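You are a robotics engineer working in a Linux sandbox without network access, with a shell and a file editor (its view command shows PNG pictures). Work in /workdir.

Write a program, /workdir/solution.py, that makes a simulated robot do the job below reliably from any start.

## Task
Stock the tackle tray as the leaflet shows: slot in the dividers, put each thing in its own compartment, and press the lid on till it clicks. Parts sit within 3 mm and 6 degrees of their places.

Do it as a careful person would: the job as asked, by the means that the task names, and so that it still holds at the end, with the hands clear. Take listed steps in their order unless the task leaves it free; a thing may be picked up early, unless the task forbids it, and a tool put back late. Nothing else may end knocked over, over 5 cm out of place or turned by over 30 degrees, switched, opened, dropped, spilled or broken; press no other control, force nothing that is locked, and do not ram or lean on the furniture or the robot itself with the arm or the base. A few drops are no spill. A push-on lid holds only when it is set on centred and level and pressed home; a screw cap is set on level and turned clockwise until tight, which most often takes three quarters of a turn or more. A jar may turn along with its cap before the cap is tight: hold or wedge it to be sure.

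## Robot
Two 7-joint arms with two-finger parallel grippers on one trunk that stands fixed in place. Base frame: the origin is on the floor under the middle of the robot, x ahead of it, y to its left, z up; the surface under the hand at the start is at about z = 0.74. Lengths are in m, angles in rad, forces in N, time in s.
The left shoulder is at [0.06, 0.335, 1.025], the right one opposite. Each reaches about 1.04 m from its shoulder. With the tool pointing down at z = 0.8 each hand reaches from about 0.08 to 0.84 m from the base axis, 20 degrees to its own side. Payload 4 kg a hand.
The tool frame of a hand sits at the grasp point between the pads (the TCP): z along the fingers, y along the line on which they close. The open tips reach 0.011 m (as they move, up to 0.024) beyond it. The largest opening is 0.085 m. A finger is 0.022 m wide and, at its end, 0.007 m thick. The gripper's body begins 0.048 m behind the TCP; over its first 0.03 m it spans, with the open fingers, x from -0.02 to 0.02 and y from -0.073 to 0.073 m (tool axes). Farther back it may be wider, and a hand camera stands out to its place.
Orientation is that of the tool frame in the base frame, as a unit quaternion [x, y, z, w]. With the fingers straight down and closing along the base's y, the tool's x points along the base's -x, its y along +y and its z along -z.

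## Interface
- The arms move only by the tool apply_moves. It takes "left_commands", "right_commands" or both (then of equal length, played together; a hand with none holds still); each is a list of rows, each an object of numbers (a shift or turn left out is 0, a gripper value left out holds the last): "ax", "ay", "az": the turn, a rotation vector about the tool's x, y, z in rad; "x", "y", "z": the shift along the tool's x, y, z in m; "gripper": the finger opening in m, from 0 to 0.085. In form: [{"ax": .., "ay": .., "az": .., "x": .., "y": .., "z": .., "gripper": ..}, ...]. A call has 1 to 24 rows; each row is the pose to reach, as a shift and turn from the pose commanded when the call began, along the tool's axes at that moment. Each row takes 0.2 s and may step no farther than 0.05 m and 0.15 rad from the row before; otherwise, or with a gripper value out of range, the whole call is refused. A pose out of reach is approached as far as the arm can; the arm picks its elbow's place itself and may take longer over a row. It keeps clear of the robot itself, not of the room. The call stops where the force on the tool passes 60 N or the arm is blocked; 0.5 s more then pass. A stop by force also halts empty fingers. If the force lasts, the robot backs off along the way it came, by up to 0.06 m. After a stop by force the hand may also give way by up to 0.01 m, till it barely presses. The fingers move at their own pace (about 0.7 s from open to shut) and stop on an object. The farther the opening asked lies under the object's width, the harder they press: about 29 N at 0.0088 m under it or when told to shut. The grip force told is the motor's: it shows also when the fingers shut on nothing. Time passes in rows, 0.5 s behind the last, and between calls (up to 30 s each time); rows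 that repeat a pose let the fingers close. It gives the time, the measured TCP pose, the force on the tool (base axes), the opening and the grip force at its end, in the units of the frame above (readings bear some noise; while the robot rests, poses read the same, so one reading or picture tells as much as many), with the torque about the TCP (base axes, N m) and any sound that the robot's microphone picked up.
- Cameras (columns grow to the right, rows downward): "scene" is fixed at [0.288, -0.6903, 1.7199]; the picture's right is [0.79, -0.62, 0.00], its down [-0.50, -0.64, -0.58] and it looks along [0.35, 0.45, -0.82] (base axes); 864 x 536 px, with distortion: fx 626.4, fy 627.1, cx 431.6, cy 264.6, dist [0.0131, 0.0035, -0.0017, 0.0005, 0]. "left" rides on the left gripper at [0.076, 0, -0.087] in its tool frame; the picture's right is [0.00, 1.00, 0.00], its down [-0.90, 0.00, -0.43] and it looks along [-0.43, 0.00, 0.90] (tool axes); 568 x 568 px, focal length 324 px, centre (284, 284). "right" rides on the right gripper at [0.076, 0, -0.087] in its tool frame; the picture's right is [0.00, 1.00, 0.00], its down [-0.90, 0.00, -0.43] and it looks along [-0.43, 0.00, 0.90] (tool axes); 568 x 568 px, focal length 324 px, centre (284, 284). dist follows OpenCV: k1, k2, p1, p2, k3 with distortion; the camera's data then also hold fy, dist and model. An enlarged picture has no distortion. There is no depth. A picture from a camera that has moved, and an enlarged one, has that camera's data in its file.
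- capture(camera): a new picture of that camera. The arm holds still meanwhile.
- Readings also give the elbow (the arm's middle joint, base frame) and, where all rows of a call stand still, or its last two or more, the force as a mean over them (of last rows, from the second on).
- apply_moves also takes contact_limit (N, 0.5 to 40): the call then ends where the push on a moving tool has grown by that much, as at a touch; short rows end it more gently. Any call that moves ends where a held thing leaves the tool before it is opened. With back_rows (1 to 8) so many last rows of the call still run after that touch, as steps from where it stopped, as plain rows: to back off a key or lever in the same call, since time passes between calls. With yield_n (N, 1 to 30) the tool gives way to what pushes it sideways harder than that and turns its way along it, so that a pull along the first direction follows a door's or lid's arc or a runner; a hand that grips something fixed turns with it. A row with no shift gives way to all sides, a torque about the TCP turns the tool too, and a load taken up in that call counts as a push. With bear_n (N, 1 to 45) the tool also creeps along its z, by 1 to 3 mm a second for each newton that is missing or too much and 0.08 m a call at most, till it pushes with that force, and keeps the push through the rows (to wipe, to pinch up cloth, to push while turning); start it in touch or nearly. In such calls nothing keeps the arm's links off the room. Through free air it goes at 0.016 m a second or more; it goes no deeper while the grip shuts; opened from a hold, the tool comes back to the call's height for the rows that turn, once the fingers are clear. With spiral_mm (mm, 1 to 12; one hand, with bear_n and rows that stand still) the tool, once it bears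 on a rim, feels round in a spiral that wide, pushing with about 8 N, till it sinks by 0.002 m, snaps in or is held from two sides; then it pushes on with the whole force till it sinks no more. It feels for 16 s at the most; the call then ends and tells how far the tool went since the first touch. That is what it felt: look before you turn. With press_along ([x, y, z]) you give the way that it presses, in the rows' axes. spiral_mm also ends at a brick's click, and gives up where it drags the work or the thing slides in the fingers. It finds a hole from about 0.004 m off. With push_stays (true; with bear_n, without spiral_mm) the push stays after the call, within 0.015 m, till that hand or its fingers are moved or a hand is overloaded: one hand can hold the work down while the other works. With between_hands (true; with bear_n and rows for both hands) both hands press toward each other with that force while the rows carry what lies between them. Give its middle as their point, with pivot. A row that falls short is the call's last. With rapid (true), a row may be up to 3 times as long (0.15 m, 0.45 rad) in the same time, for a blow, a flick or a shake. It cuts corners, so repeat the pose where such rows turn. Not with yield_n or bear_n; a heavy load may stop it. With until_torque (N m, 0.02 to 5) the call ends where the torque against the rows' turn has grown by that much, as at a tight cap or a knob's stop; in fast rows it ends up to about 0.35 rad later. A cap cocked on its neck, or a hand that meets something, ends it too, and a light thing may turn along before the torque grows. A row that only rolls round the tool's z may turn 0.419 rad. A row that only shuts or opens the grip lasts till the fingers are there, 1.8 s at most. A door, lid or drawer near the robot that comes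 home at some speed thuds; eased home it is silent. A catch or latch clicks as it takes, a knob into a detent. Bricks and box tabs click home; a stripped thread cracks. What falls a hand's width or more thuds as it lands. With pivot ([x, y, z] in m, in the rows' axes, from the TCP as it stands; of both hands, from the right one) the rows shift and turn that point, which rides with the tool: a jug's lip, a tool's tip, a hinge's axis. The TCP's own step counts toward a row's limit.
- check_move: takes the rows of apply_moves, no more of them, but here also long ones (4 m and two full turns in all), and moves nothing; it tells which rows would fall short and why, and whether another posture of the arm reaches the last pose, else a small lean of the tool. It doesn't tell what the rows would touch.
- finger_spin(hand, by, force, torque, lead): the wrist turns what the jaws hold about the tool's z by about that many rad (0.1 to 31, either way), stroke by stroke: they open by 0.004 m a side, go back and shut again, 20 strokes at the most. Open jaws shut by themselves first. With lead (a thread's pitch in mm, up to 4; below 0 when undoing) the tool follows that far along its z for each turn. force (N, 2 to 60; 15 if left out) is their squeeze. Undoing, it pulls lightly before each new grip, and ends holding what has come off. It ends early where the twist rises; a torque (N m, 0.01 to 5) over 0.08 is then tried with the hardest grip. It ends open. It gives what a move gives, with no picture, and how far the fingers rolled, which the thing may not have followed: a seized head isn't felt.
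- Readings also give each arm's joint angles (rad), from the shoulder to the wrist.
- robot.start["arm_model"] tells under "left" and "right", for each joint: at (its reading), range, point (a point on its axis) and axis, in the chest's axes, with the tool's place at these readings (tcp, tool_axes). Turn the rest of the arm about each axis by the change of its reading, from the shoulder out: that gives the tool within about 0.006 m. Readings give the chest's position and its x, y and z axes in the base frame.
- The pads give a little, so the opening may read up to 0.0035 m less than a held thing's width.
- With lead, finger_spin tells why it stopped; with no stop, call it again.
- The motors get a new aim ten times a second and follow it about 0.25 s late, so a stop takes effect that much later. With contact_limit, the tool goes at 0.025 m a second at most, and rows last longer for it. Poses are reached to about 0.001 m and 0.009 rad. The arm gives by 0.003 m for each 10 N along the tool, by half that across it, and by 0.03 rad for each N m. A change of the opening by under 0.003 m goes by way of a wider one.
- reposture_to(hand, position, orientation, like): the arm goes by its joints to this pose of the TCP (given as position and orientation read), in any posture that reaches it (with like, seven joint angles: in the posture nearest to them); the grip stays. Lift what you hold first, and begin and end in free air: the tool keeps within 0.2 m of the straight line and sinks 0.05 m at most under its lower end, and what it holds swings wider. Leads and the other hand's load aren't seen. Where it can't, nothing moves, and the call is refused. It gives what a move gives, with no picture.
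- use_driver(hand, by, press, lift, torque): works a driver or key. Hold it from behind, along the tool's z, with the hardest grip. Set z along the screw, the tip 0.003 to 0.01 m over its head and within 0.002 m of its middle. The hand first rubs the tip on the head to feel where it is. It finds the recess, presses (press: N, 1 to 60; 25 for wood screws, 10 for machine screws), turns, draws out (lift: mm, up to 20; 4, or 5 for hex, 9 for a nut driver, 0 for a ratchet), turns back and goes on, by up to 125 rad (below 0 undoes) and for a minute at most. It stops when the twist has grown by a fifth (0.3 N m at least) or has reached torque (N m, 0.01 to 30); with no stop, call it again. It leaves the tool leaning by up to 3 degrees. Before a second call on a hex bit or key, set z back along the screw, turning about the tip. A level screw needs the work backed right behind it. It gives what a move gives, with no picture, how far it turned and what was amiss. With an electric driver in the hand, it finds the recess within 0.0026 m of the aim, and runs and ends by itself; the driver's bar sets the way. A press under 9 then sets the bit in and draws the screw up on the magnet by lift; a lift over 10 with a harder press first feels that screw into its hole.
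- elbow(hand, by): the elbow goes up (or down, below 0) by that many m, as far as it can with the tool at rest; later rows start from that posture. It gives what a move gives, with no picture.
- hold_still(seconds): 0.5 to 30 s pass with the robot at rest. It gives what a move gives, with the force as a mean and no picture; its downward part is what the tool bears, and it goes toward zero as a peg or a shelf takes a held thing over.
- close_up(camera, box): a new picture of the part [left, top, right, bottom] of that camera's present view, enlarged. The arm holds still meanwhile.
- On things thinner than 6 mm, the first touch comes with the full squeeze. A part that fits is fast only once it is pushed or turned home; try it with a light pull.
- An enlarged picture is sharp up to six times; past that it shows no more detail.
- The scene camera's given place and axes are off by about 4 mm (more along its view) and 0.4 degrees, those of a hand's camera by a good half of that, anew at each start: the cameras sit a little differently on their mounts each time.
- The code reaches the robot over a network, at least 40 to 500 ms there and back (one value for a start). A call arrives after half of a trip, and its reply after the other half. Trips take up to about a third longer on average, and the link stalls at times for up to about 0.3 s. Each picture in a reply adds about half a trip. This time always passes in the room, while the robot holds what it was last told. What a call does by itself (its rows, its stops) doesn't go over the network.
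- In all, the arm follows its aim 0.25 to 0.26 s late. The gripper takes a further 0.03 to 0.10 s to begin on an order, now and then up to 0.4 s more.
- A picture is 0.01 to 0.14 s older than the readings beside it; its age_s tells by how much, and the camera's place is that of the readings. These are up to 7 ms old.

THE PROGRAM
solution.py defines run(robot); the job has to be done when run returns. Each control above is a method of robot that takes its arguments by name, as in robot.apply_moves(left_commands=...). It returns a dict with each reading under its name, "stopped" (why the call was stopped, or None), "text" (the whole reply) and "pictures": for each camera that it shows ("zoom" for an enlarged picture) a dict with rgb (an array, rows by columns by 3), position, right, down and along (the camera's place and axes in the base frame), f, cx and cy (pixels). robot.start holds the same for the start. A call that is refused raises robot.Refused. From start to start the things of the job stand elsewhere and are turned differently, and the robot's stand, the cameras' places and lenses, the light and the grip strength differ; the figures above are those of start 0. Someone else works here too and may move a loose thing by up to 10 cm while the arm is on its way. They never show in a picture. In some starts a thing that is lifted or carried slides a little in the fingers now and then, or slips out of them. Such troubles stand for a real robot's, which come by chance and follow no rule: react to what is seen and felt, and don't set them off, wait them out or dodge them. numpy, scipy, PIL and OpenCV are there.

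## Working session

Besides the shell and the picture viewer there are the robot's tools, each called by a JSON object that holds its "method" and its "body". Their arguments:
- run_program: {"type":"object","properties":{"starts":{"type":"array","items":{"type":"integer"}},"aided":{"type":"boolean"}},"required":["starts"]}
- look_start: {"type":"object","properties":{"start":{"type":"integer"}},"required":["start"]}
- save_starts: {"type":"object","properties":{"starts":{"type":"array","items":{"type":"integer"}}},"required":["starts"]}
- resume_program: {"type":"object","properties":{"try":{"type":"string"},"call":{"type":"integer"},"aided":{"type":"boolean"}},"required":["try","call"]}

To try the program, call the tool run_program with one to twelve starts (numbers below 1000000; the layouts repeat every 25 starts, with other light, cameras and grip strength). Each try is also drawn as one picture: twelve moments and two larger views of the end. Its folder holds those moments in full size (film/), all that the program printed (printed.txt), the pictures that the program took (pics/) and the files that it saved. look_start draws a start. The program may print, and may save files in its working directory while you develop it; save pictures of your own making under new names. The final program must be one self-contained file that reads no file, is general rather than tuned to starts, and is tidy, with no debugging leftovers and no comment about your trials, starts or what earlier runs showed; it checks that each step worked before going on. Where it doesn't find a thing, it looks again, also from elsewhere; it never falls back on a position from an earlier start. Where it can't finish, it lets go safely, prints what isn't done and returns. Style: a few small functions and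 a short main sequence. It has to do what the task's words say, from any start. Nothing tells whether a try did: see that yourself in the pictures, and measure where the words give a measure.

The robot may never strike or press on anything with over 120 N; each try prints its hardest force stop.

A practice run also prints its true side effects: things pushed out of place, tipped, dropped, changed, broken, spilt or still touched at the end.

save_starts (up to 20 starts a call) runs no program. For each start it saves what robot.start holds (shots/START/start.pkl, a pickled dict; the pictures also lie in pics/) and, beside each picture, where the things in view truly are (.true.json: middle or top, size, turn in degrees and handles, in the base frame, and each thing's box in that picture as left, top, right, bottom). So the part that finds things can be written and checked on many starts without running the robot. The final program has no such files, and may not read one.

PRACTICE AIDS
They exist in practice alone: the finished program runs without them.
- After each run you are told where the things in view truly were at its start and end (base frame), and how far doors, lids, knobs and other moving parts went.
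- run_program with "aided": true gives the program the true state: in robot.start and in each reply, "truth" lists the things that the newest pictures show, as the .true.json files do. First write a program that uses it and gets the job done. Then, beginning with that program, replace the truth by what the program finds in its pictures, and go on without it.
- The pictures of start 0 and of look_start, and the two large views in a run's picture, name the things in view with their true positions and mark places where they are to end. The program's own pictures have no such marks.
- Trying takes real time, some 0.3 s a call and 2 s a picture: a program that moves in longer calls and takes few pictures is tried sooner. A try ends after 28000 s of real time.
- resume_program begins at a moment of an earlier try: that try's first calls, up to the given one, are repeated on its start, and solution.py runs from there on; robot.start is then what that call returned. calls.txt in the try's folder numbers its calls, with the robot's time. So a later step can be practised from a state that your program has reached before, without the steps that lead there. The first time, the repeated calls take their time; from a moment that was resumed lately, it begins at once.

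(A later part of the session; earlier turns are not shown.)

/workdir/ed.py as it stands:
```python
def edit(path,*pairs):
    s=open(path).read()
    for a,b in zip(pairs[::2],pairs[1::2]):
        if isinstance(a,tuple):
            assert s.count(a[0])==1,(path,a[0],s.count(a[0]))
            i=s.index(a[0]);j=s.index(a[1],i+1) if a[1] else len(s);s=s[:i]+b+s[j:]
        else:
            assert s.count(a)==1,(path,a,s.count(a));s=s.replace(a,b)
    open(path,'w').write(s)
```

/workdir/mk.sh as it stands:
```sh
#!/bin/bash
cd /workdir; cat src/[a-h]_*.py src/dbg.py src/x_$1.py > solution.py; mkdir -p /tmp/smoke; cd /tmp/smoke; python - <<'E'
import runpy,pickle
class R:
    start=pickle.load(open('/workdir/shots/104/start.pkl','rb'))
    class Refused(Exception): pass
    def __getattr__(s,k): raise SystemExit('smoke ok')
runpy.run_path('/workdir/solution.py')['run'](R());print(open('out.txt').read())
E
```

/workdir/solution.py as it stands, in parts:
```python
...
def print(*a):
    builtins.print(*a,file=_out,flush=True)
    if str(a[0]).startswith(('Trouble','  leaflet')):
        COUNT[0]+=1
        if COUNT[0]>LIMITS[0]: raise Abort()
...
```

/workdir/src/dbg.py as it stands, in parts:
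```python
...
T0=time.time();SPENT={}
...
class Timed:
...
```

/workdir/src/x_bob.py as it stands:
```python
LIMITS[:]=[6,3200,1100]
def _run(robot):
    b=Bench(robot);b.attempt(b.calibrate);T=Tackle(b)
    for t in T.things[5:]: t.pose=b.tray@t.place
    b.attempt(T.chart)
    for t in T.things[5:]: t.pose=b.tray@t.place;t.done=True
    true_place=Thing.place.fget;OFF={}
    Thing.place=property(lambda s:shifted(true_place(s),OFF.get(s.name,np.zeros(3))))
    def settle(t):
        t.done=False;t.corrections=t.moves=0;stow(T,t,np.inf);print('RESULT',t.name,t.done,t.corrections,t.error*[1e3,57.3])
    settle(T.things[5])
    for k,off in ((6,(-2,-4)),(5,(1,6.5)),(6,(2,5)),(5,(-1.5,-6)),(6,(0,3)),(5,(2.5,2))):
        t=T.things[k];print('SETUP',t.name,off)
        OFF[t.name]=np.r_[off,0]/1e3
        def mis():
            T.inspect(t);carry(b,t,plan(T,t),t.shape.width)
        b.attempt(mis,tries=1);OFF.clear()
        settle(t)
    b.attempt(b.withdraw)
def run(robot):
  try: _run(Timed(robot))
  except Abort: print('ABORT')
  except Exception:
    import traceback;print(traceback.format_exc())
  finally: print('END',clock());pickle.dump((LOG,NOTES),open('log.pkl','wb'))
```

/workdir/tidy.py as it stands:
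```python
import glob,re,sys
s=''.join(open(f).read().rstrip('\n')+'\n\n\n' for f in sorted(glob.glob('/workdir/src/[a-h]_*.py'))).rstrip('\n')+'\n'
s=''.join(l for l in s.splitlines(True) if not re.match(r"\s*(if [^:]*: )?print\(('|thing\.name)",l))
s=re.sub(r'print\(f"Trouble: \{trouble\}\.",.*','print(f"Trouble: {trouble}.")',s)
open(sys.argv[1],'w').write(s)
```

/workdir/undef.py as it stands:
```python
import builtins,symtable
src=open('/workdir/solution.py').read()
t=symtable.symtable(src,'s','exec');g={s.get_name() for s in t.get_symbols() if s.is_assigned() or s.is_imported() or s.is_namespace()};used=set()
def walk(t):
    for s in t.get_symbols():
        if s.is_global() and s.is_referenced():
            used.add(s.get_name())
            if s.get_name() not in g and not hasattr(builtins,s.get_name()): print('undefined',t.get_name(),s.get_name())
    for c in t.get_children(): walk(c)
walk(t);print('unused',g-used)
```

```bash
cd /workdir && python - <<'E'
from ed import edit
edit('src/x_bob.py',"  try: _run(Timed(robot))","  global T0\n  robot.hold_still(seconds=0.5);T0=time.time()\n  try: _run(Timed(robot))","[6,3200,1100]","[6,3200,660]")
E
./mk.sh bob
```

```text
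smoke ok
```

{"method": "resume_program", "body": {"try": "050_start293", "call": 528, "aided": false}}

```text
start 293: the program ran to its end; ended at 1595 s after 216 calls; force stops 0; side effects: bobber is still touched; picture: runs/052_start293/film.png
truly, at the start (base frame, m): divider middle [0.52, -0.104, 0.767], turned 0.0 degrees; divider middle [0.52, -0.14, 0.767], turned 0.0 degrees; divider middle [0.52, -0.176, 0.767], turned 0.0 degrees; divider middle [0.52, -0.212, 0.767], turned 0.0 degrees; divider middle [0.52, -0.248, 0.767], turned 0.0 degrees; divider middle [0.52, -0.284, 0.767], turned 0.0 degrees; divider middle [0.52, -0.32, 0.767], turned 0.0 degrees; divider middle [0.52, -0.356, 0.767], turned 0.0 degrees; blue minnow lure middle [0.77, 0.048, 0.758], turned -90.0 degrees; pink minnow lure middle [0.533, 0.136, 0.758], turned -73.0 degrees; red crankbait middle [0.497, -0.062, 0.759], turned 29.0 degrees; yellow crankbait middle [0.652, 0.101, 0.759], turned 80.0 degrees; green crankbait middle [0.683, 0.185, 0.754], turned 77.0 degrees; round bobber middle [0.502, 0.025, 0.766], turned 20.0 degrees; round bobber middle [0.601, 0.19, 0.756], turned 137.0 degrees; bell sinker middle [0.839, 0.059, 0.752], turned -164.0 degrees
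truly, at the end (base frame, m): divider middle [0.622, -0.141, 0.771], turned 1.0 degrees; divider middle [0.622, -0.186, 0.771], turned 1.0 degrees; divider middle [0.683, -0.185, 0.771], turned 1.0 degrees; divider middle [0.624, -0.231, 0.771], turned 1.0 degrees; divider middle [0.746, -0.228, 0.771], turned 1.0 degrees; divider middle [0.625, -0.276, 0.771], turned 1.0 degrees; divider middle [0.686, -0.275, 0.771], turned 1.0 degrees; divider middle [0.626, -0.321, 0.771], turned 1.0 degrees; blue minnow lure middle [0.77, 0.048, 0.758], turned -90.0 degrees; pink minnow lure middle [0.533, 0.136, 0.758], turned -73.0 degrees; red crankbait middle [0.497, -0.062, 0.759], turned 29.0 degrees; yellow crankbait middle [0.652, 0.101, 0.759], turned 80.0 degrees; green crankbait middle [0.682, 0.187, 0.753], turned 75.0 degrees; round bobber middle [0.622, -0.119, 0.77], turned 31.0 degrees; round bobber middle [0.624, -0.163, 0.843], turned 136.0 degrees; bell sinker middle [0.623, -0.21, 0.766], turned 75.0 degrees
```

```bash
cd /workdir; grep -v "sighted\|plan " runs/052_start293/out.txt | cut -c1-210
```

```text
  spotted 0.72 [np.float64(0.59), np.float64(0.1), np.float64(0.27)]
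  calibrated 687 0.0777152709662362 [ 685.4 -230.3  790. ] [0.   0.   1.11] wall 44 cpu 1 apply 8/33 captu 1/2 close 4/9
  calibrated 703 0.12726033072032497 [ 685.4 -229.7  790. ] [0.   0.   1.21] wall 75 cpu 1 apply 13/55 captu 1/2 close 8/17
  leaflet 0.18800000000000006 0.23700000000000004 [9, 10, 11, 12, 13, 14]
first bobber inf 0 t 1232 wall 135 cpu 16 apply 22/90 captu 7/14 close 8/17
  inspect right [15, 16] [ 624.5 -114.5  767.8] [  1.04  -0.08 -86.1 ] tilt 1 moved [ 2.06  4.58 -0.51] [1.06 1.08 1.03 1.11]
  error 5.3 0.9 [   4.91   -2.1    -0.51    0.95   -1.12 -177.19]
  move right 3.5 0.028 pick [ 623. -115.  785.] [76.  0.  0.] put [ 624. -119.  786.] [-89.   1.   1.]
  touched [0.49 0.2  5.27] [-0.8  0.  -0.4] 0.0279
  took 27.9 [ 0.34  0.52 -5.47 -3.35  7.53  3.63] [-0.4  0.6  0.3]
  track [18, 19] [-0.11  0.31  0.13 -0.02  0.38 -0.37] [0.8  0.68 0.63 0.57]
  laid [ 0.4   0.32 -0.38] [ 0.3 -0.3  0.5] 27.9 []
  released 0.03 0.0298
first bobber inf 1 t 1303 wall 241 cpu 20 apply 45/181 captu 8/15 close 12/25
  inspect right [20, 21] [ 622.9 -118.3  768.1] [   0.19   -0.02 -104.19] tilt 0 moved [ 0.54  1.02 -0.27] [1.04 1.08 1.05 1.12]
  error 1.2 0.2 [  1.08  -0.57  -0.27  -0.15   0.18 164.74]
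RESULT first bobber True 1 [1.22 0.16]
SETUP second bobber (-2, -4)
  inspect right [22, 23] [ 623.3 -164.   768.6] [ 1.58  0.63 54.81] tilt 2 moved [-0.02  0.01  0.23] [1.03 1.11 1.04 1.08]
  touched [ 0.11 -0.07  3.73] [-0.1 -0.9 -0.7] 0.029
  took 29.0 [ 0.08  0.39 -3.63  1.74 -0.98  1.05] [-0.3  0.  -1.1]
  track [25, 26] [ 0.06  0.79 -0.19 -0.13  0.24  0.73] [0.89 0.63 0.69 0.55]
  laid [-0.51 -0.16  0.25] [ 1.2 -0.7  0.9] 29.0 []
  released 0.03 0.0301
second bobber inf 0 t 1361 wall 327 cpu 25 apply 71/251 captu 9/17 close 18/35
  inspect right [27, 28] [ 620.9 -169.8  768. ] [ 0.01 -0.12 80.22] tilt 0 moved [-0.23 -1.66 -0.34] [0.96 1.07 1.04 1.1 ]
  error 5.3 0.1 [ -5.23  -0.58  -0.34  -0.07  -0.08 -11.57]
  move right 3.5 0.028 pick [ 620. -170.  785.] [92.  0.  0.] put [ 621. -165.  786.] [-88.   0.   0.]
  touched [-0.28  0.47  4.7 ] [-0.6  0.3  0.1] 0.0287
  took 28.7 [ 0.48 -0.16 -5.    4.18  4.31  5.72] [ 0.5  0.  -0.2]
  track [30, 31] [-0.09 -0.1   0.65  0.2   0.3  -0.25] [0.86 0.65 0.66 0.57]
  laid [ 0.32  0.13 -0.29] [ 0.2 -1.4  0.6] 28.5 []
  released 0.03 0.03
second bobber inf 1 t 1410 wall 395 cpu 29 apply 93/307 captu 10/19 close 22/42
  inspect right [32, 33] [ 619.3 -164.6  768. ] [  2.07   0.28 167.7 ] tilt 1 moved [-0.16 -0.03 -0.3 ] [1.04 1.09 1.02 1.11]
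  error 0.2 1.4 [-0.17  0.1  -0.3   1.2  -0.95 75.8 ]
RESULT second bobber True 1 [0.2  1.42]
SETUP first bobber (1, 6.5)
  inspect right [34, 35] [ 618.5 -118.3  767.7] [ 1.74  0.24 35.95] tilt 2 moved [-4.42  0.01 -0.35] [1.03 1.1  1.04 1.1 ]
  touched [-0.47 -0.26  0.88] [-0.2  0.4 -0.6] 0.029
  took 28.0 [-0.15 -0.28 -1.18 -2.83 -0.05 -0.89] [0.1 0.2 0.3]
  track [37, 38] [ 0.02  0.25  0.19  0.39  0.32 -0.31] [0.8  0.72 0.64 0.54]
  laid [ 0.46  0.27 -0.32] [ 0.3  0.5 -0.1] 28.0 []
  released 0.03 0.0299
first bobber inf 0 t 1468 wall 474 cpu 34 apply 114/370 captu 11/20 close 28/51
  inspect right [39, 40] [ 619.8 -111.6  768. ] [  0.18   0.55 -86.1 ] tilt 1 moved [ 1.4   1.71 -0.34] [1.05 1.01 0.88 1.01]
  error 7.7 0.5 [   7.69   -0.92   -0.34    0.73    0.36 -177.76]
  move right 3.5 0.028 pick [ 619. -112.  785.] [92.  0.  0.] put [ 620. -119.  786.] [-88.  -0.   0.]
  touched [0.81 0.71 1.  ] [ 0.3 -0.1 -0.5] 0.0287
  took 28.1 [ 0.78  0.93 -1.4  -4.22 -1.48 -7.89] [-0.5 -0.8  0.2]
  track [42, 43] [-0.24  0.36  1.09 -1.53  0.08 -0.22] [0.76 0.65 0.65 0.54]
  laid [ 0.31 -0.42 -0.24] [-0.7  0.   1.1] 28.1 []
  released 0.03 0.03
first bobber inf 1 t 1510 wall 542 cpu 37 apply 131/427 captu 12/22 close 32/58
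  inspect right [44, 45] [ 620.6 -118.9  768. ] [  0.02   0.13 154.49] tilt 0 moved [ 1.55  0.71 -0.32] [1.04 1.09 1.05 1.11]
  error 1.2 0.1 [ 0.27 -1.16 -0.32  0.08  0.06 62.9 ]
RESULT first bobber True 1 [1.19 0.1 ]
SETUP second bobber (2, 5)
  inspect right [46, 47] [ 621.1 -164.5  767.4] [  0.87  -0.53 -11.33] tilt 1 moved [ 1.76  0.04 -0.59] [1.06 1.13 1.04 1.09]
  took 27.5 [0.39 0.03 0.05 1.72 1.02 0.18] [-0.2  0.   0.1]
  track [49, 50] [ 0.94  0.54  0.44 -0.09 -0.28 -0.11] [0.79 0.69 0.62 0.49]
  laid [ 0.69 -0.03 -0.94] [-0.7  0.6  0.8] 27.5 []
  released 0.03 0.03
second bobber inf 0 t 1567 wall 629 cpu 41 apply 152/498 captu 13/23 close 38/68
  inspect right [51, 52] [ 623.3 -158.2  768. ] [  0.65   0.8  -57.59] tilt 1 moved [ 0.96  0.94 -0.32] [1.03 1.1  0.94 1.09]
  error 5.8 1.0 [   5.54   -1.53   -0.32    1.32    0.12 -148.91]
  move right 3.5 0.028 pick [ 622. -158.  785.] [91.  0.  0.] put [ 624. -164.  786.] [-89.  -0.   1.]
  took 27.3 [-0.24  0.39 -1.18 -4.29  4.19 -6.76] [-0.2  0.4  2.5]
ABORT
END wall 669 cpu 44 apply 162/532 captu 13/23 close 40/72
```

```bash
cd /workdir && python tidy.py final.py && cp final.py solution.py && python undef.py && diff bak/050/final.py solution.py; mkdir -p bak/053 && cp -r src final.py bak/053/; grep -c "print(" solution.py; grep -n "open(\|pickle\|truth" solution.py
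```

```text
unused {'run', 'HANDLE_TOP', 'ENDS_Y'}
689c689
<             except (Trouble, self.left.robot.Refused) as trouble:
---
>             except (Trouble, self.left.robot.Refused, ValueError, cv2.error) as trouble:
1790c1790,1792
<     if move and (thing.shape is SINKER or not lies_flat):
---
>     along, across = abs(between(bench.tray @ thing.place, thing.pose)[:2])
>     rocks = thing.shape is SINKER or thing.shape is BOBBER and across < min(along, 0.0025)       # if drawn by its top
>     if move and (rocks or not lies_flat):
2
```

{"method": "run_program", "body": {"starts": [303,304,305,306,307,308,309,310,311,312,313,314], "aided": false}}

```text
start 303: the program ran to its end; ended at 1282 s after 682 calls; force stops 0; side effects: none; picture: runs/053_start303/film.png
truly, at the start (base frame, m): divider middle [0.47, -0.004, 0.767], turned 0.0 degrees; divider middle [0.47, -0.04, 0.767], turned 0.0 degrees; divider middle [0.47, -0.076, 0.767], turned 0.0 degrees; divider middle [0.47, -0.112, 0.767], turned 0.0 degrees; divider middle [0.47, -0.148, 0.767], turned 0.0 degrees; divider middle [0.47, -0.184, 0.767], turned 0.0 degrees; divider middle [0.47, -0.22, 0.767], turned 0.0 degrees; divider middle [0.47, -0.256, 0.767], turned 0.0 degrees; blue minnow lure middle [0.736, 0.14, 0.758], turned -54.0 degrees; pink minnow lure middle [0.536, 0.072, 0.758], turned 68.0 degrees; red crankbait middle [0.627, 0.291, 0.752], turned -83.0 degrees; yellow crankbait middle [0.731, 0.259, 0.759], turned -114.0 degrees; green crankbait middle [0.539, 0.311, 0.749], turned 32.0 degrees; round bobber middle [0.415, 0.232, 0.766], turned 47.0 degrees; round bobber middle [0.47, 0.231, 0.766], turned -24.0 degrees; bell sinker middle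 [0.663, 0.162, 0.762], turned -12.0 degrees
truly, at the end (base frame, m): divider middle [0.571, -0.038, 0.771], turned 0.0 degrees; divider middle [0.571, -0.083, 0.771], turned 0.0 degrees; divider middle [0.632, -0.083, 0.771], turned 0.0 degrees; divider middle [0.571, -0.128, 0.771], turned 0.0 degrees; divider middle [0.692, -0.128, 0.771], turned 0.0 degrees; divider middle [0.572, -0.173, 0.771], turned 0.0 degrees; divider middle [0.632, -0.173, 0.771], turned 0.0 degrees; divider middle [0.572, -0.218, 0.771], turned 0.0 degrees; blue minnow lure middle [0.694, -0.057, 0.762], turned -90.0 degrees; pink minnow lure middle [0.693, -0.192, 0.762], turned -91.0 degrees; red crankbait middle [0.632, -0.038, 0.763], turned -90.0 degrees; yellow crankbait middle [0.632, -0.127, 0.763], turned -90.0 degrees; green crankbait middle [0.631, -0.218, 0.763], turned -89.0 degrees; round bobber middle [0.572, -0.061, 0.77], turned 138.0 degrees; round bobber middle [0.571, -0.017, 0.77], turned -143.0 degrees; bell sinker middle [0.571, -0.106, 0.766], turned 153.0 degrees
The tray is stocked and its lid has clicked on.

start 304: the program ran to its end; ended at 1673 s after 883 calls; force stops 0; side effects: none; picture: runs/053_start304/film.png
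truly, at the start (base frame, m): divider middle [0.57, -0.104, 0.767], turned 0.0 degrees; divider middle [0.57, -0.14, 0.767], turned 0.0 degrees; divider middle [0.57, -0.176, 0.767], turned 0.0 degrees; divider middle [0.57, -0.212, 0.767], turned 0.0 degrees; divider middle [0.57, -0.248, 0.767], turned 0.0 degrees; divider middle [0.57, -0.284, 0.767], turned 0.0 degrees; divider middle [0.57, -0.32, 0.767], turned 0.0 degrees; divider middle [0.57, -0.356, 0.767], turned 0.0 degrees; blue minnow lure middle [0.893, 0.122, 0.747], turned 92.0 degrees; pink minnow lure middle [0.774, -0.003, 0.758], turned 93.0 degrees; red crankbait middle [0.772, 0.136, 0.759], turned 64.0 degrees; yellow crankbait middle [0.673, 0.069, 0.759], turned 103.0 degrees; green crankbait middle [0.676, 0.15, 0.759], turned 58.0 degrees; round bobber middle [0.849, 0.002, 0.766], turned 95.0 degrees; round bobber middle [0.517, 0.054, 0.766], turned -112.0 degrees; bell sinker middle [0.741, 0.196, 0.752], turned 8.0 degrees
truly, at the end (base frame, m): divider middle [0.669, -0.137, 0.771], turned 0.0 degrees; divider middle [0.669, -0.182, 0.771], turned 0.0 degrees; divider middle [0.73, -0.181, 0.771], turned 0.0 degrees; divider middle [0.67, -0.226, 0.771], turned 0.0 degrees; divider middle [0.791, -0.226, 0.771], turned 0.0 degrees; divider middle [0.67, -0.271, 0.771], turned 0.0 degrees; divider middle [0.73, -0.271, 0.771], turned 0.0 degrees; divider middle [0.67, -0.316, 0.771], turned 0.0 degrees; blue minnow lure middle [0.791, -0.157, 0.762], turned -90.0 degrees; pink minnow lure middle [0.791, -0.291, 0.762], turned -91.0 degrees; red crankbait middle [0.73, -0.136, 0.763], turned -90.0 degrees; yellow crankbait middle [0.73, -0.225, 0.763], turned -90.0 degrees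; green crankbait middle [0.731, -0.315, 0.763], turned -90.0 degrees; round bobber middle [0.668, -0.16, 0.77], turned -24.0 degrees; round bobber middle [0.669, -0.114, 0.77], turned 158.0 degrees; bell sinker middle [0.669, -0.25, 0.766], turned -50.0 degrees
Trouble: something lies in the way on the mat.
The tray is stocked and its lid has clicked on.

start 305: the program ran to its end; ended at 1829 s after 842 calls; force stops 0; side effects: none; picture: runs/053_start305/film.png
truly, at the start (base frame, m): divider middle [0.52, 0.046, 0.767], turned 0.0 degrees; divider middle [0.52, 0.01, 0.767], turned 0.0 degrees; divider middle [0.52, -0.026, 0.767], turned 0.0 degrees; divider middle [0.52, -0.062, 0.767], turned 0.0 degrees; divider middle [0.52, -0.098, 0.767], turned 0.0 degrees; divider middle [0.52, -0.134, 0.767], turned 0.0 degrees; divider middle [0.52, -0.17, 0.767], turned 0.0 degrees; divider middle [0.52, -0.206, 0.767], turned 0.0 degrees; blue minnow lure middle [0.763, 0.166, 0.758], turned 85.0 degrees; pink minnow lure middle [0.662, 0.181, 0.758], turned -9.0 degrees; red crankbait middle [0.723, 0.304, 0.759], turned -62.0 degrees; yellow crankbait middle [0.866, 0.186, 0.749], turned 83.0 degrees; green crankbait middle [0.631, 0.352, 0.749], turned -151.0 degrees; round bobber middle [0.713, 0.094, 0.766], turned -23.0 degrees; round bobber middle [0.462, 0.095, 0.766], turned -79.0 degrees; bell sinker middle [0.462, 0.001, 0.762], turned -178.0 degrees
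truly, at the end (base frame, m): divider middle [0.618, 0.014, 0.771], turned 0.0 degrees; divider middle [0.618, -0.031, 0.771], turned 0.0 degrees; divider middle [0.678, -0.031, 0.771], turned 0.0 degrees; divider middle [0.618, -0.076, 0.771], turned 0.0 degrees; divider middle [0.739, -0.076, 0.771], turned 0.0 degrees; divider middle [0.618, -0.121, 0.771], turned 0.0 degrees; divider middle [0.679, -0.121, 0.771], turned 0.0 degrees; divider middle [0.617, -0.166, 0.771], turned 0.0 degrees; blue minnow lure middle [0.738, -0.007, 0.762], turned -91.0 degrees; pink minnow lure middle [0.74, -0.141, 0.762], turned -91.0 degrees; red crankbait middle [0.677, 0.014, 0.763], turned -89.0 degrees; yellow crankbait middle [0.677, -0.075, 0.763], turned -90.0 degrees; green crankbait middle [0.677, -0.164, 0.763], turned -90.0 degrees; round bobber middle [0.618, -0.008, 0.77], turned 127.0 degrees; round bobber middle [0.618, 0.036, 0.77], turned 87.0 degrees; bell sinker middle [0.619, -0.098, 0.766], turned 127.0 degrees
Trouble: what was held slipped out.
Trouble: what was held slipped out.
The tray is stocked and its lid has clicked on.

start 306: the program ran to its end; ended at 1282 s after 682 calls; force stops 0; side effects: none; picture: runs/053_start306/film.png
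truly, at the start (base frame, m): divider middle [0.47, -0.154, 0.767], turned 0.0 degrees; divider middle [0.47, -0.19, 0.767], turned 0.0 degrees; divider middle [0.47, -0.226, 0.767], turned 0.0 degrees; divider middle [0.47, -0.262, 0.767], turned 0.0 degrees; divider middle [0.47, -0.298, 0.767], turned 0.0 degrees; divider middle [0.47, -0.334, 0.767], turned 0.0 degrees; divider middle [0.47, -0.37, 0.767], turned 0.0 degrees; divider middle [0.47, -0.406, 0.767], turned 0.0 degrees; blue minnow lure middle [0.506, -0.008, 0.758], turned 17.0 degrees; pink minnow lure middle [0.747, -0.031, 0.758], turned -13.0 degrees; red crankbait middle [0.668, -0.111, 0.759], turned 0.0 degrees; yellow crankbait middle [0.681, 0.118, 0.759], turned 101.0 degrees; green crankbait middle [0.621, 0.103, 0.759], turned -119.0 degrees; round bobber middle [0.397, 0.152, 0.756], turned -65.0 degrees; round bobber middle [0.473, 0.159, 0.756], turned 1.0 degrees; bell sinker middle [0.467, 0.043, 0.762], turned 163.0 degrees
truly, at the end (base frame, m): divider middle [0.577, -0.191, 0.771], turned 0.0 degrees; divider middle [0.577, -0.235, 0.771], turned 0.0 degrees; divider middle [0.638, -0.235, 0.771], turned 0.0 degrees; divider middle [0.577, -0.28, 0.771], turned 0.0 degrees; divider middle [0.698, -0.28, 0.771], turned 0.0 degrees; divider middle [0.577, -0.325, 0.771], turned 0.0 degrees; divider middle [0.638, -0.325, 0.771], turned 0.0 degrees; divider middle [0.578, -0.37, 0.771], turned 0.0 degrees; blue minnow lure middle [0.699, -0.21, 0.762], turned -91.0 degrees; pink minnow lure middle [0.699, -0.346, 0.762], turned -90.0 degrees; red crankbait middle [0.639, -0.19, 0.763], turned -89.0 degrees; yellow crankbait middle [0.637, -0.279, 0.763], turned -88.0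 degrees; green crankbait middle [0.638, -0.37, 0.763], turned -88.0 degrees; round bobber middle [0.578, -0.213, 0.77], turned -156.0 degrees; round bobber middle [0.578, -0.168, 0.77], turned 165.0 degrees; bell sinker middle [0.577, -0.303, 0.766], turned 73.0 degrees
Trouble: the split shot pot has moved.
The tray is stocked and its lid has clicked on.

start 307: the program ran to its end; ended at 1452 s after 715 calls; force stops 0; side effects: none; picture: runs/053_start307/film.png
truly, at the start (base frame, m): divider middle [0.47, 0.046, 0.767], turned 0.0 degrees; divider middle [0.47, 0.01, 0.767], turned 0.0 degrees; divider middle [0.47, -0.026, 0.767], turned 0.0 degrees; divider middle [0.47, -0.062, 0.767], turned 0.0 degrees; divider middle [0.47, -0.098, 0.767], turned 0.0 degrees; divider middle [0.47, -0.134, 0.767], turned 0.0 degrees; divider middle [0.47, -0.17, 0.767], turned 0.0 degrees; divider middle [0.47, -0.206, 0.767], turned 0.0 degrees; blue minnow lure middle [0.481, 0.366, 0.748], turned 122.0 degrees; pink minnow lure middle [0.695, 0.167, 0.758], turned -136.0 degrees; red crankbait middle [0.664, 0.316, 0.759], turned 57.0 degrees; yellow crankbait middle [0.425, 0.169, 0.759], turned -70.0 degrees; green crankbait middle [0.58, 0.102, 0.759], turned 2.0 degrees; round bobber middle [0.562, 0.222, 0.766], turned -47.0 degrees; round bobber middle [0.506, 0.085, 0.766], turned -24.0 degrees; bell sinker middle [0.458, 0.081, 0.762], turned -56.0 degrees
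truly, at the end (base frame, m): divider middle [0.571, 0.008, 0.771], turned 1.0 degrees; divider middle [0.572, -0.037, 0.771], turned 1.0 degrees; divider middle [0.633, -0.035, 0.771], turned 1.0 degrees; divider middle [0.573, -0.082, 0.771], turned 1.0 degrees; divider middle [0.694, -0.079, 0.771], turned 1.0 degrees; divider middle [0.574, -0.126, 0.771], turned 1.0 degrees; divider middle [0.635, -0.125, 0.771], turned 1.0 degrees; divider middle [0.574, -0.171, 0.771], turned 1.0 degrees; blue minnow lure middle [0.5, 0.13, 0.758], turned -88.0 degrees; pink minnow lure middle [0.696, -0.144, 0.762], turned -89.0 degrees; red crankbait middle [0.631, 0.01, 0.763], turned -88.0 degrees; yellow crankbait middle [0.633, -0.079, 0.763], turned -88.0 degrees; green crankbait middle [0.636, -0.168, 0.763], turned -88.0 degrees; round bobber middle [0.571, -0.014, 0.77], turned 59.0 degrees; round bobber middle [0.571, 0.031, 0.77], turned -143.0 degrees; bell sinker middle [0.573, -0.06, 0.766], turned 124.0 degrees
Not done: the blue minnow and the lid.

start 308: the program ran to its end; ended at 1449 s after 782 calls; force stops 0; side effects: none; picture: runs/053_start308/film.png
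truly, at the start (base frame, m): divider middle [0.52, -0.004, 0.767], turned 0.0 degrees; divider middle [0.52, -0.04, 0.767], turned 0.0 degrees; divider middle [0.52, -0.076, 0.767], turned 0.0 degrees; divider middle [0.52, -0.112, 0.767], turned 0.0 degrees; divider middle [0.52, -0.148, 0.767], turned 0.0 degrees; divider middle [0.52, -0.184, 0.767], turned 0.0 degrees; divider middle [0.52, -0.22, 0.767], turned 0.0 degrees; divider middle [0.52, -0.256, 0.767], turned 0.0 degrees; blue minnow lure middle [0.744, 0.098, 0.758], turned 17.0 degrees; pink minnow lure middle [0.548, 0.312, 0.748], turned 27.0 degrees; red crankbait middle [0.549, 0.09, 0.759], turned 13.0 degrees; yellow crankbait middle [0.571, 0.211, 0.759], turned -28.0 degrees; green crankbait middle [0.638, 0.274, 0.758], turned -90.0 degrees; round bobber middle [0.647, 0.131, 0.766], turned 124.0 degrees; round bobber middle [0.536, 0.146, 0.766], turned 150.0 degrees; bell sinker middle [0.707, 0.253, 0.762], turned -102.0 degrees
truly, at the end (base frame, m): divider middle [0.621, -0.044, 0.771], turned 0.0 degrees; divider middle [0.621, -0.089, 0.771], turned 0.0 degrees; divider middle [0.682, -0.089, 0.771], turned 1.0 degrees; divider middle [0.621, -0.134, 0.771], turned 0.0 degrees; divider middle [0.742, -0.133, 0.771], turned 0.0 degrees; divider middle [0.622, -0.179, 0.771], turned 0.0 degrees; divider middle [0.683, -0.178, 0.771], turned 1.0 degrees; divider middle [0.622, -0.224, 0.771], turned 0.0 degrees; blue minnow lure middle [0.742, -0.063, 0.762], turned -91.0 degrees; pink minnow lure middle [0.743, -0.199, 0.762], turned -90.0 degrees; red crankbait middle [0.681, -0.043, 0.763], turned -89.0 degrees; yellow crankbait middle [0.682, -0.133, 0.763], turned -90.0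 degrees; green crankbait middle [0.683, -0.222, 0.763], turned -89.0 degrees; round bobber middle [0.62, -0.022, 0.77], turned 154.0 degrees; round bobber middle [0.621, -0.067, 0.77], turned -10.0 degrees; bell sinker middle [0.622, -0.157, 0.766], turned 84.0 degrees
Trouble: what was held slipped out.
The tray is stocked and its lid has clicked on.

start 309: the program ran to its end; ended at 1370 s after 681 calls; force stops 0; side effects: none; picture: runs/053_start309/film.png
truly, at the start (base frame, m): divider middle [0.52, -0.154, 0.767], turned 0.0 degrees; divider middle [0.52, -0.19, 0.767], turned 0.0 degrees; divider middle [0.52, -0.226, 0.767], turned 0.0 degrees; divider middle [0.52, -0.262, 0.767], turned 0.0 degrees; divider middle [0.52, -0.298, 0.767], turned 0.0 degrees; divider middle [0.52, -0.334, 0.767], turned 0.0 degrees; divider middle [0.52, -0.37, 0.767], turned 0.0 degrees; divider middle [0.52, -0.406, 0.767], turned 0.0 degrees; blue minnow lure middle [0.721, 0.076, 0.758], turned 65.0 degrees; pink minnow lure middle [0.833, 0.04, 0.748], turned 77.0 degrees; red crankbait middle [0.585, 0.056, 0.759], turned -5.0 degrees; yellow crankbait middle [0.611, -0.068, 0.759], turned 108.0 degrees; green crankbait middle [0.722, -0.066, 0.759], turned -81.0 degrees; round bobber middle [0.669, 0.162, 0.756], turned 129.0 degrees; round bobber middle [0.528, -0.113, 0.766], turned 159.0 degrees; bell sinker middle [0.567, 0.132, 0.752], turned 45.0 degrees
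truly, at the end (base frame, m): divider middle [0.625, -0.19, 0.771], turned -1.0 degrees; divider middle [0.625, -0.235, 0.771], turned -1.0 degrees; divider middle [0.686, -0.235, 0.771], turned -1.0 degrees; divider middle [0.624, -0.28, 0.771], turned -1.0 degrees; divider middle [0.746, -0.282, 0.771], turned -1.0 degrees; divider middle [0.624, -0.325, 0.771], turned -1.0 degrees; divider middle [0.684, -0.325, 0.771], turned -1.0 degrees; divider middle [0.623, -0.369, 0.771], turned -1.0 degrees; blue minnow lure middle [0.747, -0.211, 0.762], turned -92.0 degrees; pink minnow lure middle [0.745, -0.347, 0.762], turned -91.0 degrees; red crankbait middle [0.686, -0.19, 0.763], turned -90.0 degrees; yellow crankbait middle [0.684, -0.28, 0.763], turned -90.0 degrees; green crankbait middle [0.684, -0.369, 0.763], turned -89.0 degrees; round bobber middle [0.625, -0.212, 0.77], turned -22.0 degrees; round bobber middle [0.626, -0.168, 0.77], turned 9.0 degrees; bell sinker middle [0.623, -0.302, 0.766], turned -90.0 degrees
The tray is stocked and its lid has clicked on.

start 310: the program ran to its end; ended at 1551 s after 711 calls; force stops 0; side effects: none; picture: runs/053_start310/film.png
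truly, at the start (base frame, m): divider middle [0.47, -0.004, 0.767], turned 0.0 degrees; divider middle [0.47, -0.04, 0.767], turned 0.0 degrees; divider middle [0.47, -0.076, 0.767], turned 0.0 degrees; divider middle [0.47, -0.112, 0.767], turned 0.0 degrees; divider middle [0.47, -0.148, 0.767], turned 0.0 degrees; divider middle [0.47, -0.184, 0.767], turned 0.0 degrees; divider middle [0.47, -0.22, 0.767], turned 0.0 degrees; divider middle [0.47, -0.256, 0.767], turned 0.0 degrees; blue minnow lure middle [0.725, 0.097, 0.758], turned 56.0 degrees; pink minnow lure middle [0.52, 0.3, 0.753], turned 91.0 degrees; red crankbait middle [0.734, 0.259, 0.759], turned 116.0 degrees; yellow crankbait middle [0.427, 0.033, 0.759], turned 180.0 degrees; green crankbait middle [0.418, 0.288, 0.749], turned -165.0 degrees; round bobber middle [0.572, 0.131, 0.766], turned 30.0 degrees; round bobber middle [0.611, 0.302, 0.753], turned 155.0 degrees; bell sinker middle [0.622, 0.101, 0.762], turned -119.0 degrees
truly, at the end (base frame, m): divider middle [0.582, -0.041, 0.771], turned 0.0 degrees; divider middle [0.582, -0.086, 0.771], turned 0.0 degrees; divider middle [0.643, -0.086, 0.771], turned 0.0 degrees; divider middle [0.582, -0.131, 0.771], turned 0.0 degrees; divider middle [0.704, -0.131, 0.771], turned 0.0 degrees; divider middle [0.582, -0.176, 0.771], turned 0.0 degrees; divider middle [0.643, -0.176, 0.771], turned 0.0 degrees; divider middle [0.582, -0.221, 0.771], turned 0.0 degrees; blue minnow lure middle [0.704, -0.061, 0.762], turned -90.0 degrees; pink minnow lure middle [0.704, -0.197, 0.762], turned -91.0 degrees; red crankbait middle [0.643, -0.042, 0.763], turned -89.0 degrees; yellow crankbait middle [0.643, -0.13, 0.763], turned -91.0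 degrees; green crankbait middle [0.643, -0.22, 0.763], turned -91.0 degrees; round bobber middle [0.582, -0.064, 0.77], turned 150.0 degrees; round bobber middle [0.582, -0.018, 0.77], turned -40.0 degrees; bell sinker middle [0.581, -0.108, 0.766], turned -74.0 degrees
The tray is stocked and its lid has clicked on.

start 311: the program ran to its end; ended at 1674 s after 786 calls; force stops 0; side effects: none; picture: runs/053_start311/film.png
truly, at the start (base frame, m): divider middle [0.52, -0.004, 0.767], turned 0.0 degrees; divider middle [0.52, -0.04, 0.767], turned 0.0 degrees; divider middle [0.52, -0.076, 0.767], turned 0.0 degrees; divider middle [0.52, -0.112, 0.767], turned 0.0 degrees; divider middle [0.52, -0.148, 0.767], turned 0.0 degrees; divider middle [0.52, -0.184, 0.767], turned 0.0 degrees; divider middle [0.52, -0.22, 0.767], turned 0.0 degrees; divider middle [0.52, -0.256, 0.767], turned 0.0 degrees; blue minnow lure middle [0.831, 0.114, 0.753], turned 154.0 degrees; pink minnow lure middle [0.639, 0.294, 0.748], turned -157.0 degrees; red crankbait middle [0.502, 0.307, 0.749], turned 46.0 degrees; yellow crankbait middle [0.711, 0.169, 0.759], turned 96.0 degrees; green crankbait middle [0.519, 0.087, 0.759], turned -170.0 degrees; round bobber middle [0.447, 0.316, 0.753], turned -69.0 degrees; round bobber middle [0.438, -0.014, 0.754], turned 94.0 degrees; bell sinker middle [0.772, 0.056, 0.762], turned 81.0 degrees
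truly, at the end (base frame, m): divider middle [0.613, -0.048, 0.771], turned 3.0 degrees; divider middle [0.616, -0.093, 0.771], turned 3.0 degrees; divider middle [0.676, -0.09, 0.771], turned 2.0 degrees; divider middle [0.618, -0.138, 0.771], turned 2.0 degrees; divider middle [0.739, -0.132, 0.771], turned 2.0 degrees; divider middle [0.62, -0.183, 0.771], turned 2.0 degrees; divider middle [0.681, -0.18, 0.771], turned 3.0 degrees; divider middle [0.622, -0.228, 0.771], turned 3.0 degrees; blue minnow lure middle [0.736, -0.063, 0.762], turned -88.0 degrees; pink minnow lure middle [0.743, -0.199, 0.762], turned -89.0 degrees; red crankbait middle [0.675, -0.045, 0.763], turned -87.0 degrees; yellow crankbait middle [0.679, -0.134, 0.763], turned -86.0 degrees; green crankbait middle [0.683, -0.225, 0.763], turned -87.0 degrees; round bobber middle [0.614, -0.07, 0.77], turned 32.0 degrees; round bobber middle [0.613, -0.026, 0.77], turned -166.0 degrees; bell sinker middle [0.615, -0.115, 0.766], turned 52.0 degrees
The tray is stocked and its lid has clicked on.

start 312: the program ran to its end; ended at 483 s after 320 calls; force stops 0; side effects: none; picture: runs/053_start312/film.png
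truly, at the start (base frame, m): divider middle [0.47, -0.004, 0.767], turned 0.0 degrees; divider middle [0.47, -0.04, 0.767], turned 0.0 degrees; divider middle [0.47, -0.076, 0.767], turned 0.0 degrees; divider middle [0.47, -0.112, 0.767], turned 0.0 degrees; divider middle [0.47, -0.148, 0.767], turned 0.0 degrees; divider middle [0.47, -0.184, 0.767], turned 0.0 degrees; divider middle [0.47, -0.22, 0.767], turned 0.0 degrees; divider middle [0.47, -0.256, 0.767], turned 0.0 degrees; blue minnow lure middle [0.72, 0.148, 0.758], turned -90.0 degrees; pink minnow lure middle [0.783, 0.227, 0.748], turned -67.0 degrees; red crankbait middle [0.81, 0.134, 0.749], turned -175.0 degrees; yellow crankbait middle [0.659, 0.107, 0.759], turned 111.0 degrees; green crankbait middle [0.427, 0.283, 0.749], turned -7.0 degrees; round bobber middle [0.584, 0.135, 0.766], turned -29.0 degrees; round bobber middle [0.63, 0.263, 0.766], turned 155.0 degrees; bell sinker middle [0.497, 0.317, 0.752], turned 101.0 degrees
truly, at the end (base frame, m): divider middle [0.579, -0.039, 0.771], turned 0.0 degrees; divider middle [0.471, -0.04, 0.767], turned 1.0 degrees; divider middle [0.47, -0.076, 0.767], turned 0.0 degrees; divider middle [0.47, -0.112, 0.767], turned 0.0 degrees; divider middle [0.47, -0.148, 0.767], turned 0.0 degrees; divider middle [0.47, -0.184, 0.767], turned 0.0 degrees; divider middle [0.47, -0.22, 0.767], turned 0.0 degrees; divider middle [0.47, -0.256, 0.767], turned 0.0 degrees; blue minnow lure middle [0.72, 0.148, 0.758], turned -90.0 degrees; pink minnow lure middle [0.783, 0.227, 0.748], turned -67.0 degrees; red crankbait middle [0.81, 0.134, 0.749], turned -175.0 degrees; yellow crankbait middle [0.659, 0.107, 0.759], turned 111.0 degrees;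 green crankbait middle [0.427, 0.283, 0.749], turned -7.0 degrees; round bobber middle [0.584, 0.135, 0.766], turned -29.0 degrees; round bobber middle [0.63, 0.263, 0.766], turned 155.0 degrees; bell sinker middle [0.497, 0.317, 0.752], turned 101.0 degrees
Trouble: the tray is not where it was.
Trouble: the tray is not where it was.
Trouble: the tray is not where it was.
Trouble: the tray is not where it was.
Trouble: the tray is not where it was.
Trouble: the tray is not where it was.
Trouble: the tray is not where it was.
Trouble: the tray is not where it was.
Trouble: the tray is not where it was.
Not done: 7 of the dividers, the tackle and the lid.

start 313: the program ran to its end; ended at 1354 s after 734 calls; force stops 0; side effects: none; picture: runs/053_start313/film.png
truly, at the start (base frame, m): divider middle [0.47, -0.004, 0.767], turned 0.0 degrees; divider middle [0.47, -0.04, 0.767], turned 0.0 degrees; divider middle [0.47, -0.076, 0.767], turned 0.0 degrees; divider middle [0.47, -0.112, 0.767], turned 0.0 degrees; divider middle [0.47, -0.148, 0.767], turned 0.0 degrees; divider middle [0.47, -0.184, 0.767], turned 0.0 degrees; divider middle [0.47, -0.22, 0.767], turned 0.0 degrees; divider middle [0.47, -0.256, 0.767], turned 0.0 degrees; blue minnow lure middle [0.733, 0.129, 0.758], turned 89.0 degrees; pink minnow lure middle [0.729, 0.265, 0.758], turned -4.0 degrees; red crankbait middle [0.527, 0.158, 0.759], turned -135.0 degrees; yellow crankbait middle [0.8, 0.163, 0.749], turned 109.0 degrees; green crankbait middle [0.664, 0.132, 0.759], turned 147.0 degrees; round bobber middle [0.481, 0.293, 0.756], turned 72.0 degrees; round bobber middle [0.395, 0.183, 0.756], turned -54.0 degrees; bell sinker middle [0.597,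 0.036, 0.762], turned -112.0 degrees
truly, at the end (base frame, m): divider middle [0.578, -0.035, 0.771], turned 0.0 degrees; divider middle [0.578, -0.08, 0.771], turned 0.0 degrees; divider middle [0.639, -0.079, 0.771], turned 0.0 degrees; divider middle [0.579, -0.124, 0.771], turned 0.0 degrees; divider middle [0.7, -0.124, 0.771], turned 0.0 degrees; divider middle [0.578, -0.17, 0.771], turned 0.0 degrees; divider middle [0.639, -0.169, 0.771], turned 0.0 degrees; divider middle [0.579, -0.214, 0.771], turned 0.0 degrees; blue minnow lure middle [0.699, -0.054, 0.762], turned -90.0 degrees; pink minnow lure middle [0.701, -0.189, 0.762], turned -91.0 degrees; red crankbait middle [0.639, -0.034, 0.763], turned -89.0 degrees; yellow crankbait middle [0.639, -0.123, 0.763], turned -90.0 degrees; green crankbait middle [0.639, -0.212, 0.763], turned -89.0 degrees; round bobber middle [0.577, -0.057, 0.77], turned -108.0 degrees; round bobber middle [0.579, -0.012, 0.77], turned 35.0 degrees; bell sinker middle [0.578, -0.147, 0.766], turned 68.0 degrees
The tray is stocked and its lid has clicked on.

start 314: the program ran to its end; ended at 1690 s after 894 calls; force stops 0; side effects: none; picture: runs/053_start314/film.png
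truly, at the start (base frame, m): divider middle [0.52, -0.104, 0.767], turned 0.0 degrees; divider middle [0.52, -0.14, 0.767], turned 0.0 degrees; divider middle [0.52, -0.176, 0.767], turned 0.0 degrees; divider middle [0.52, -0.212, 0.767], turned 0.0 degrees; divider middle [0.52, -0.248, 0.767], turned 0.0 degrees; divider middle [0.52, -0.284, 0.767], turned 0.0 degrees; divider middle [0.52, -0.32, 0.767], turned 0.0 degrees; divider middle [0.52, -0.356, 0.767], turned 0.0 degrees; blue minnow lure middle [0.598, 0.207, 0.751], turned 71.0 degrees; pink minnow lure middle [0.796, 0.129, 0.758], turned -178.0 degrees; red crankbait middle [0.495, 0.216, 0.749], turned 77.0 degrees; yellow crankbait middle [0.645, -0.039, 0.759], turned 101.0 degrees; green crankbait middle [0.446, -0.039, 0.749], turned 71.0 degrees; round bobber middle [0.679, 0.158, 0.766], turned -139.0 degrees; round bobber middle [0.668, 0.041, 0.766], turned 3.0 degrees; bell sinker middle [0.73, 0.063, 0.762], turned -147.0 degrees
truly, at the end (base frame, m): divider middle [0.628, -0.14, 0.771], turned 1.0 degrees; divider middle [0.629, -0.186, 0.771], turned 1.0 degrees; divider middle [0.689, -0.184, 0.771], turned 1.0 degrees; divider middle [0.629, -0.23, 0.771], turned 1.0 degrees; divider middle [0.75, -0.228, 0.771], turned 1.0 degrees; divider middle [0.63, -0.275, 0.771], turned 1.0 degrees; divider middle [0.631, -0.32, 0.771], turned -179.0 degrees; divider middle [0.691, -0.274, 0.771], turned 1.0 degrees; blue minnow lure middle [0.75, -0.157, 0.762], turned -90.0 degrees; pink minnow lure middle [0.751, -0.293, 0.762], turned -91.0 degrees; red crankbait middle [0.688, -0.139, 0.763], turned -88.0 degrees; yellow crankbait middle [0.689, -0.228, 0.763], turned -89.0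 degrees; green crankbait middle [0.691, -0.317, 0.763], turned -87.0 degrees; round bobber middle [0.629, -0.163, 0.77], turned -137.0 degrees; round bobber middle [0.626, -0.119, 0.77], turned -86.0 degrees; bell sinker middle [0.629, -0.208, 0.766], turned 109.0 degrees
Trouble: what was held slipped out.
Trouble: the tray is not where it was.
Trouble: the tray is not where it was.
Trouble: the tray is not where it was.
Trouble: the tray is not where it was.
Trouble: the tray is not where it was.
The tray is stocked and its lid has clicked on.
```

```bash
cd /workdir; python tv.py 053_start312 0 200; python tv.py 053_start307 640 900; python tv.py 053_start314 150 420
```

```text
[ 639.8 -129.4  790. ] [0.  0.  0.2]
009_right [651, -200] 1135 323; 011_zoom [622, -66] 982 571; 014_zoom [610, -198] 981 567; 016_zoom [624, -54] 988 574; 020_zoom [614, -49] 983 574; 024_zoom [613, -65] 981 571; 027_zoom [616, -194] 985 571; 029_zoom [625, -63] 982 564; 032_zoom [623, -51] 981 571; 038_right [466, -133] 1004 323; 040_zoom [463, -2] 920 1082; 048_right [579, -39] 941 323; 050_zoom [550, -39] 941 766; 051_zoom [561, -123] 1032 1437; 062_right [651, -201] 1137 323; 064_right [631, -130] 1031 323; 068_right [576, -37] 972 323; 070_right [604, -68] 1082 323; 073_right [664, -188] 1084 323; 075_right [465, -131] 1004 323; 077_zoom [464, -2] 920 1082; 086_right [578, -39] 941 323; 087_zoom [549, -39] 941 766; 088_zoom [560, -117] 1037 1437; 100_right [571, -39] 925 323; 103_right [463, -132] 1006 323; 106_zoom [464, -38] 920 1082; 114_right [578, -83] 939 323; 115_zoom [548, -82] 939 766; 116_zoom [560, -167] 1037 1585; 126_right [647, -199] 1137 323; 128_right [630, -130] 1033 323; 132_right [576, -82] 971 323; 134_right [602, -73] 1078 323; 136_right [662, -188] 1079 323; 138_right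 [461, -134] 1006 323; 141_zoom [462, -38] 920 1082; 148_right [576, -82] 941 323; 149_zoom [546, -83] 941 766; 150_zoom [559, -171] 1038 1558; 160_right [653, -200] 1139 323; 162_right [634, -129] 1030 323; 166_right [575, -84] 970 323; 168_right [603, -70] 1082 323; 170_right [663, -188] 1084 323; 172_right [464, -131] 1006 323; 174_zoom [462, -39] 919 1069; 182_right [577, -83] 941 323; 183_zoom [547, -83] 941 766; 184_zoom [559, -174] 1036 1558; 193_right [649, -203] 1140 323; 196_right [630, -131] 1037 323; 199_right [574, -81] 972 323
[640.1 -80.  790. ] [0.  0.  0.1]
640_zoom [503, 126] 953 652; 643_zoom [503, 126] 954 652; 645_right [507, 143] 893 323; 655_zoom [503, 128] 954 647; 658_zoom [504, 128] 954 652; 662_right [508, 143] 894 323; 671_zoom [503, 127] 954 656; 674_zoom [504, 126] 954 652; 679_right [508, 142] 894 323; 688_zoom [504, 128] 953 647; 691_zoom [504, 128] 954 652; 694_right [507, 142] 893 323; 705_zoom [503, 127] 953 647; 709_zoom [504, 127] 954 647; 715_right [508, 142] 893 323; 726_zoom [503, 128] 953 647; 729_zoom [504, 128] 953 652; 731_right [507, 142] 893 323; 741_zoom [501, 127] 954 647; 744_zoom [502, 127] 954 647; 749_right [507, 142] 893 323; 758_zoom [503, 127] 954 652; 761_zoom [503, 127] 954 652; 766_left [507, 122] 892 323
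[ 690.5 -229.7  790. ] [ 0.   0.  -0.3]
154_right [751, -228] 940 323; 155_zoom [722, -228] 940 766; 156_zoom [763, -333] 1033 1703; 167_right [746, -228] 925 323; 170_right [511, -227] 1006 323; 173_zoom [515, -283] 922 1094; 181_right [628, -273] 940 323; 182_zoom [599, -273] 940 766; 183_zoom [610, -387] 1033 1839; 193_right [623, -273] 924 323; 196_right [513, -230] 1005 323; 198_zoom [515, -319] 921 1094; 208_right [652, -200] 1138 323; 210_right [682, -229] 1035 323; 214_right [687, -274] 971 323; 216_right [654, -171] 1086 323; 218_right [712, -290] 1085 323; 220_right [514, -229] 1006 323; 222_zoom [518, -356] 923 1094; 232_right [689, -273] 939 323; 233_zoom [660, -273] 939 766; 234_zoom [687, -385] 1033 1839; 243_right [687, -274] 925 323; 246_right [512, -228] 1005 323; 248_right [511, -338] 1005 323; 250_right [513, -120] 1006 323; 253_right [510, -424] 1005 323; 255_right [390, -250] 1062 323; 258_left [494, -133] 1061 323; 260_left [343, 26] 1061 323; 262_left [494, 109] 1064 323; 265_left [713, 91] 1063 323; 267_left [772, -70] 1067 323; 271_right [512, -229] 1084 323; 273_zoom [523, -306] 954 851; 276_zoom [525, -305] 954 851; 281_right [560, -306] 919 323; 293_zoom [563, -28] 954 884; 296_zoom [561, -24] 954 884; 301_right [555, -55] 826 323; 310_right [637, -262] 937 323; 311_zoom [635, -295] 937 747; 312_zoom [613, -434] 1037 1916; 324_right [626, -319] 972 323; 328_zoom [711, -46] 952 1069; 331_zoom [713, -48] 952 1069; 333_right [722, -40] 914 323; 339_right [625, -342] 934 323; 340_zoom [626, -311] 934 505; 341_zoom [609, -473] 1038 1916; 350_zoom [626, -333] 959 1021; 353_zoom [626, -336] 959 1021; 367_zoom [627, -337] 957 999; 370_zoom [627, -334] 959 1010; 374_zoom [547, 52] 956 1108; 377_zoom [543, 57] 954 1094; 380_right [549, 62] 906 323; 387_right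 [630, -291] 931 323; 388_zoom [630, -261] 931 513; 389_zoom [614, -412] 1039 1916; 400_zoom [629, -295] 961 1021; 403_zoom [628, -298] 959 1021; 414_zoom [627, -298] 957 1010; 417_zoom [628, -294] 957 999
```

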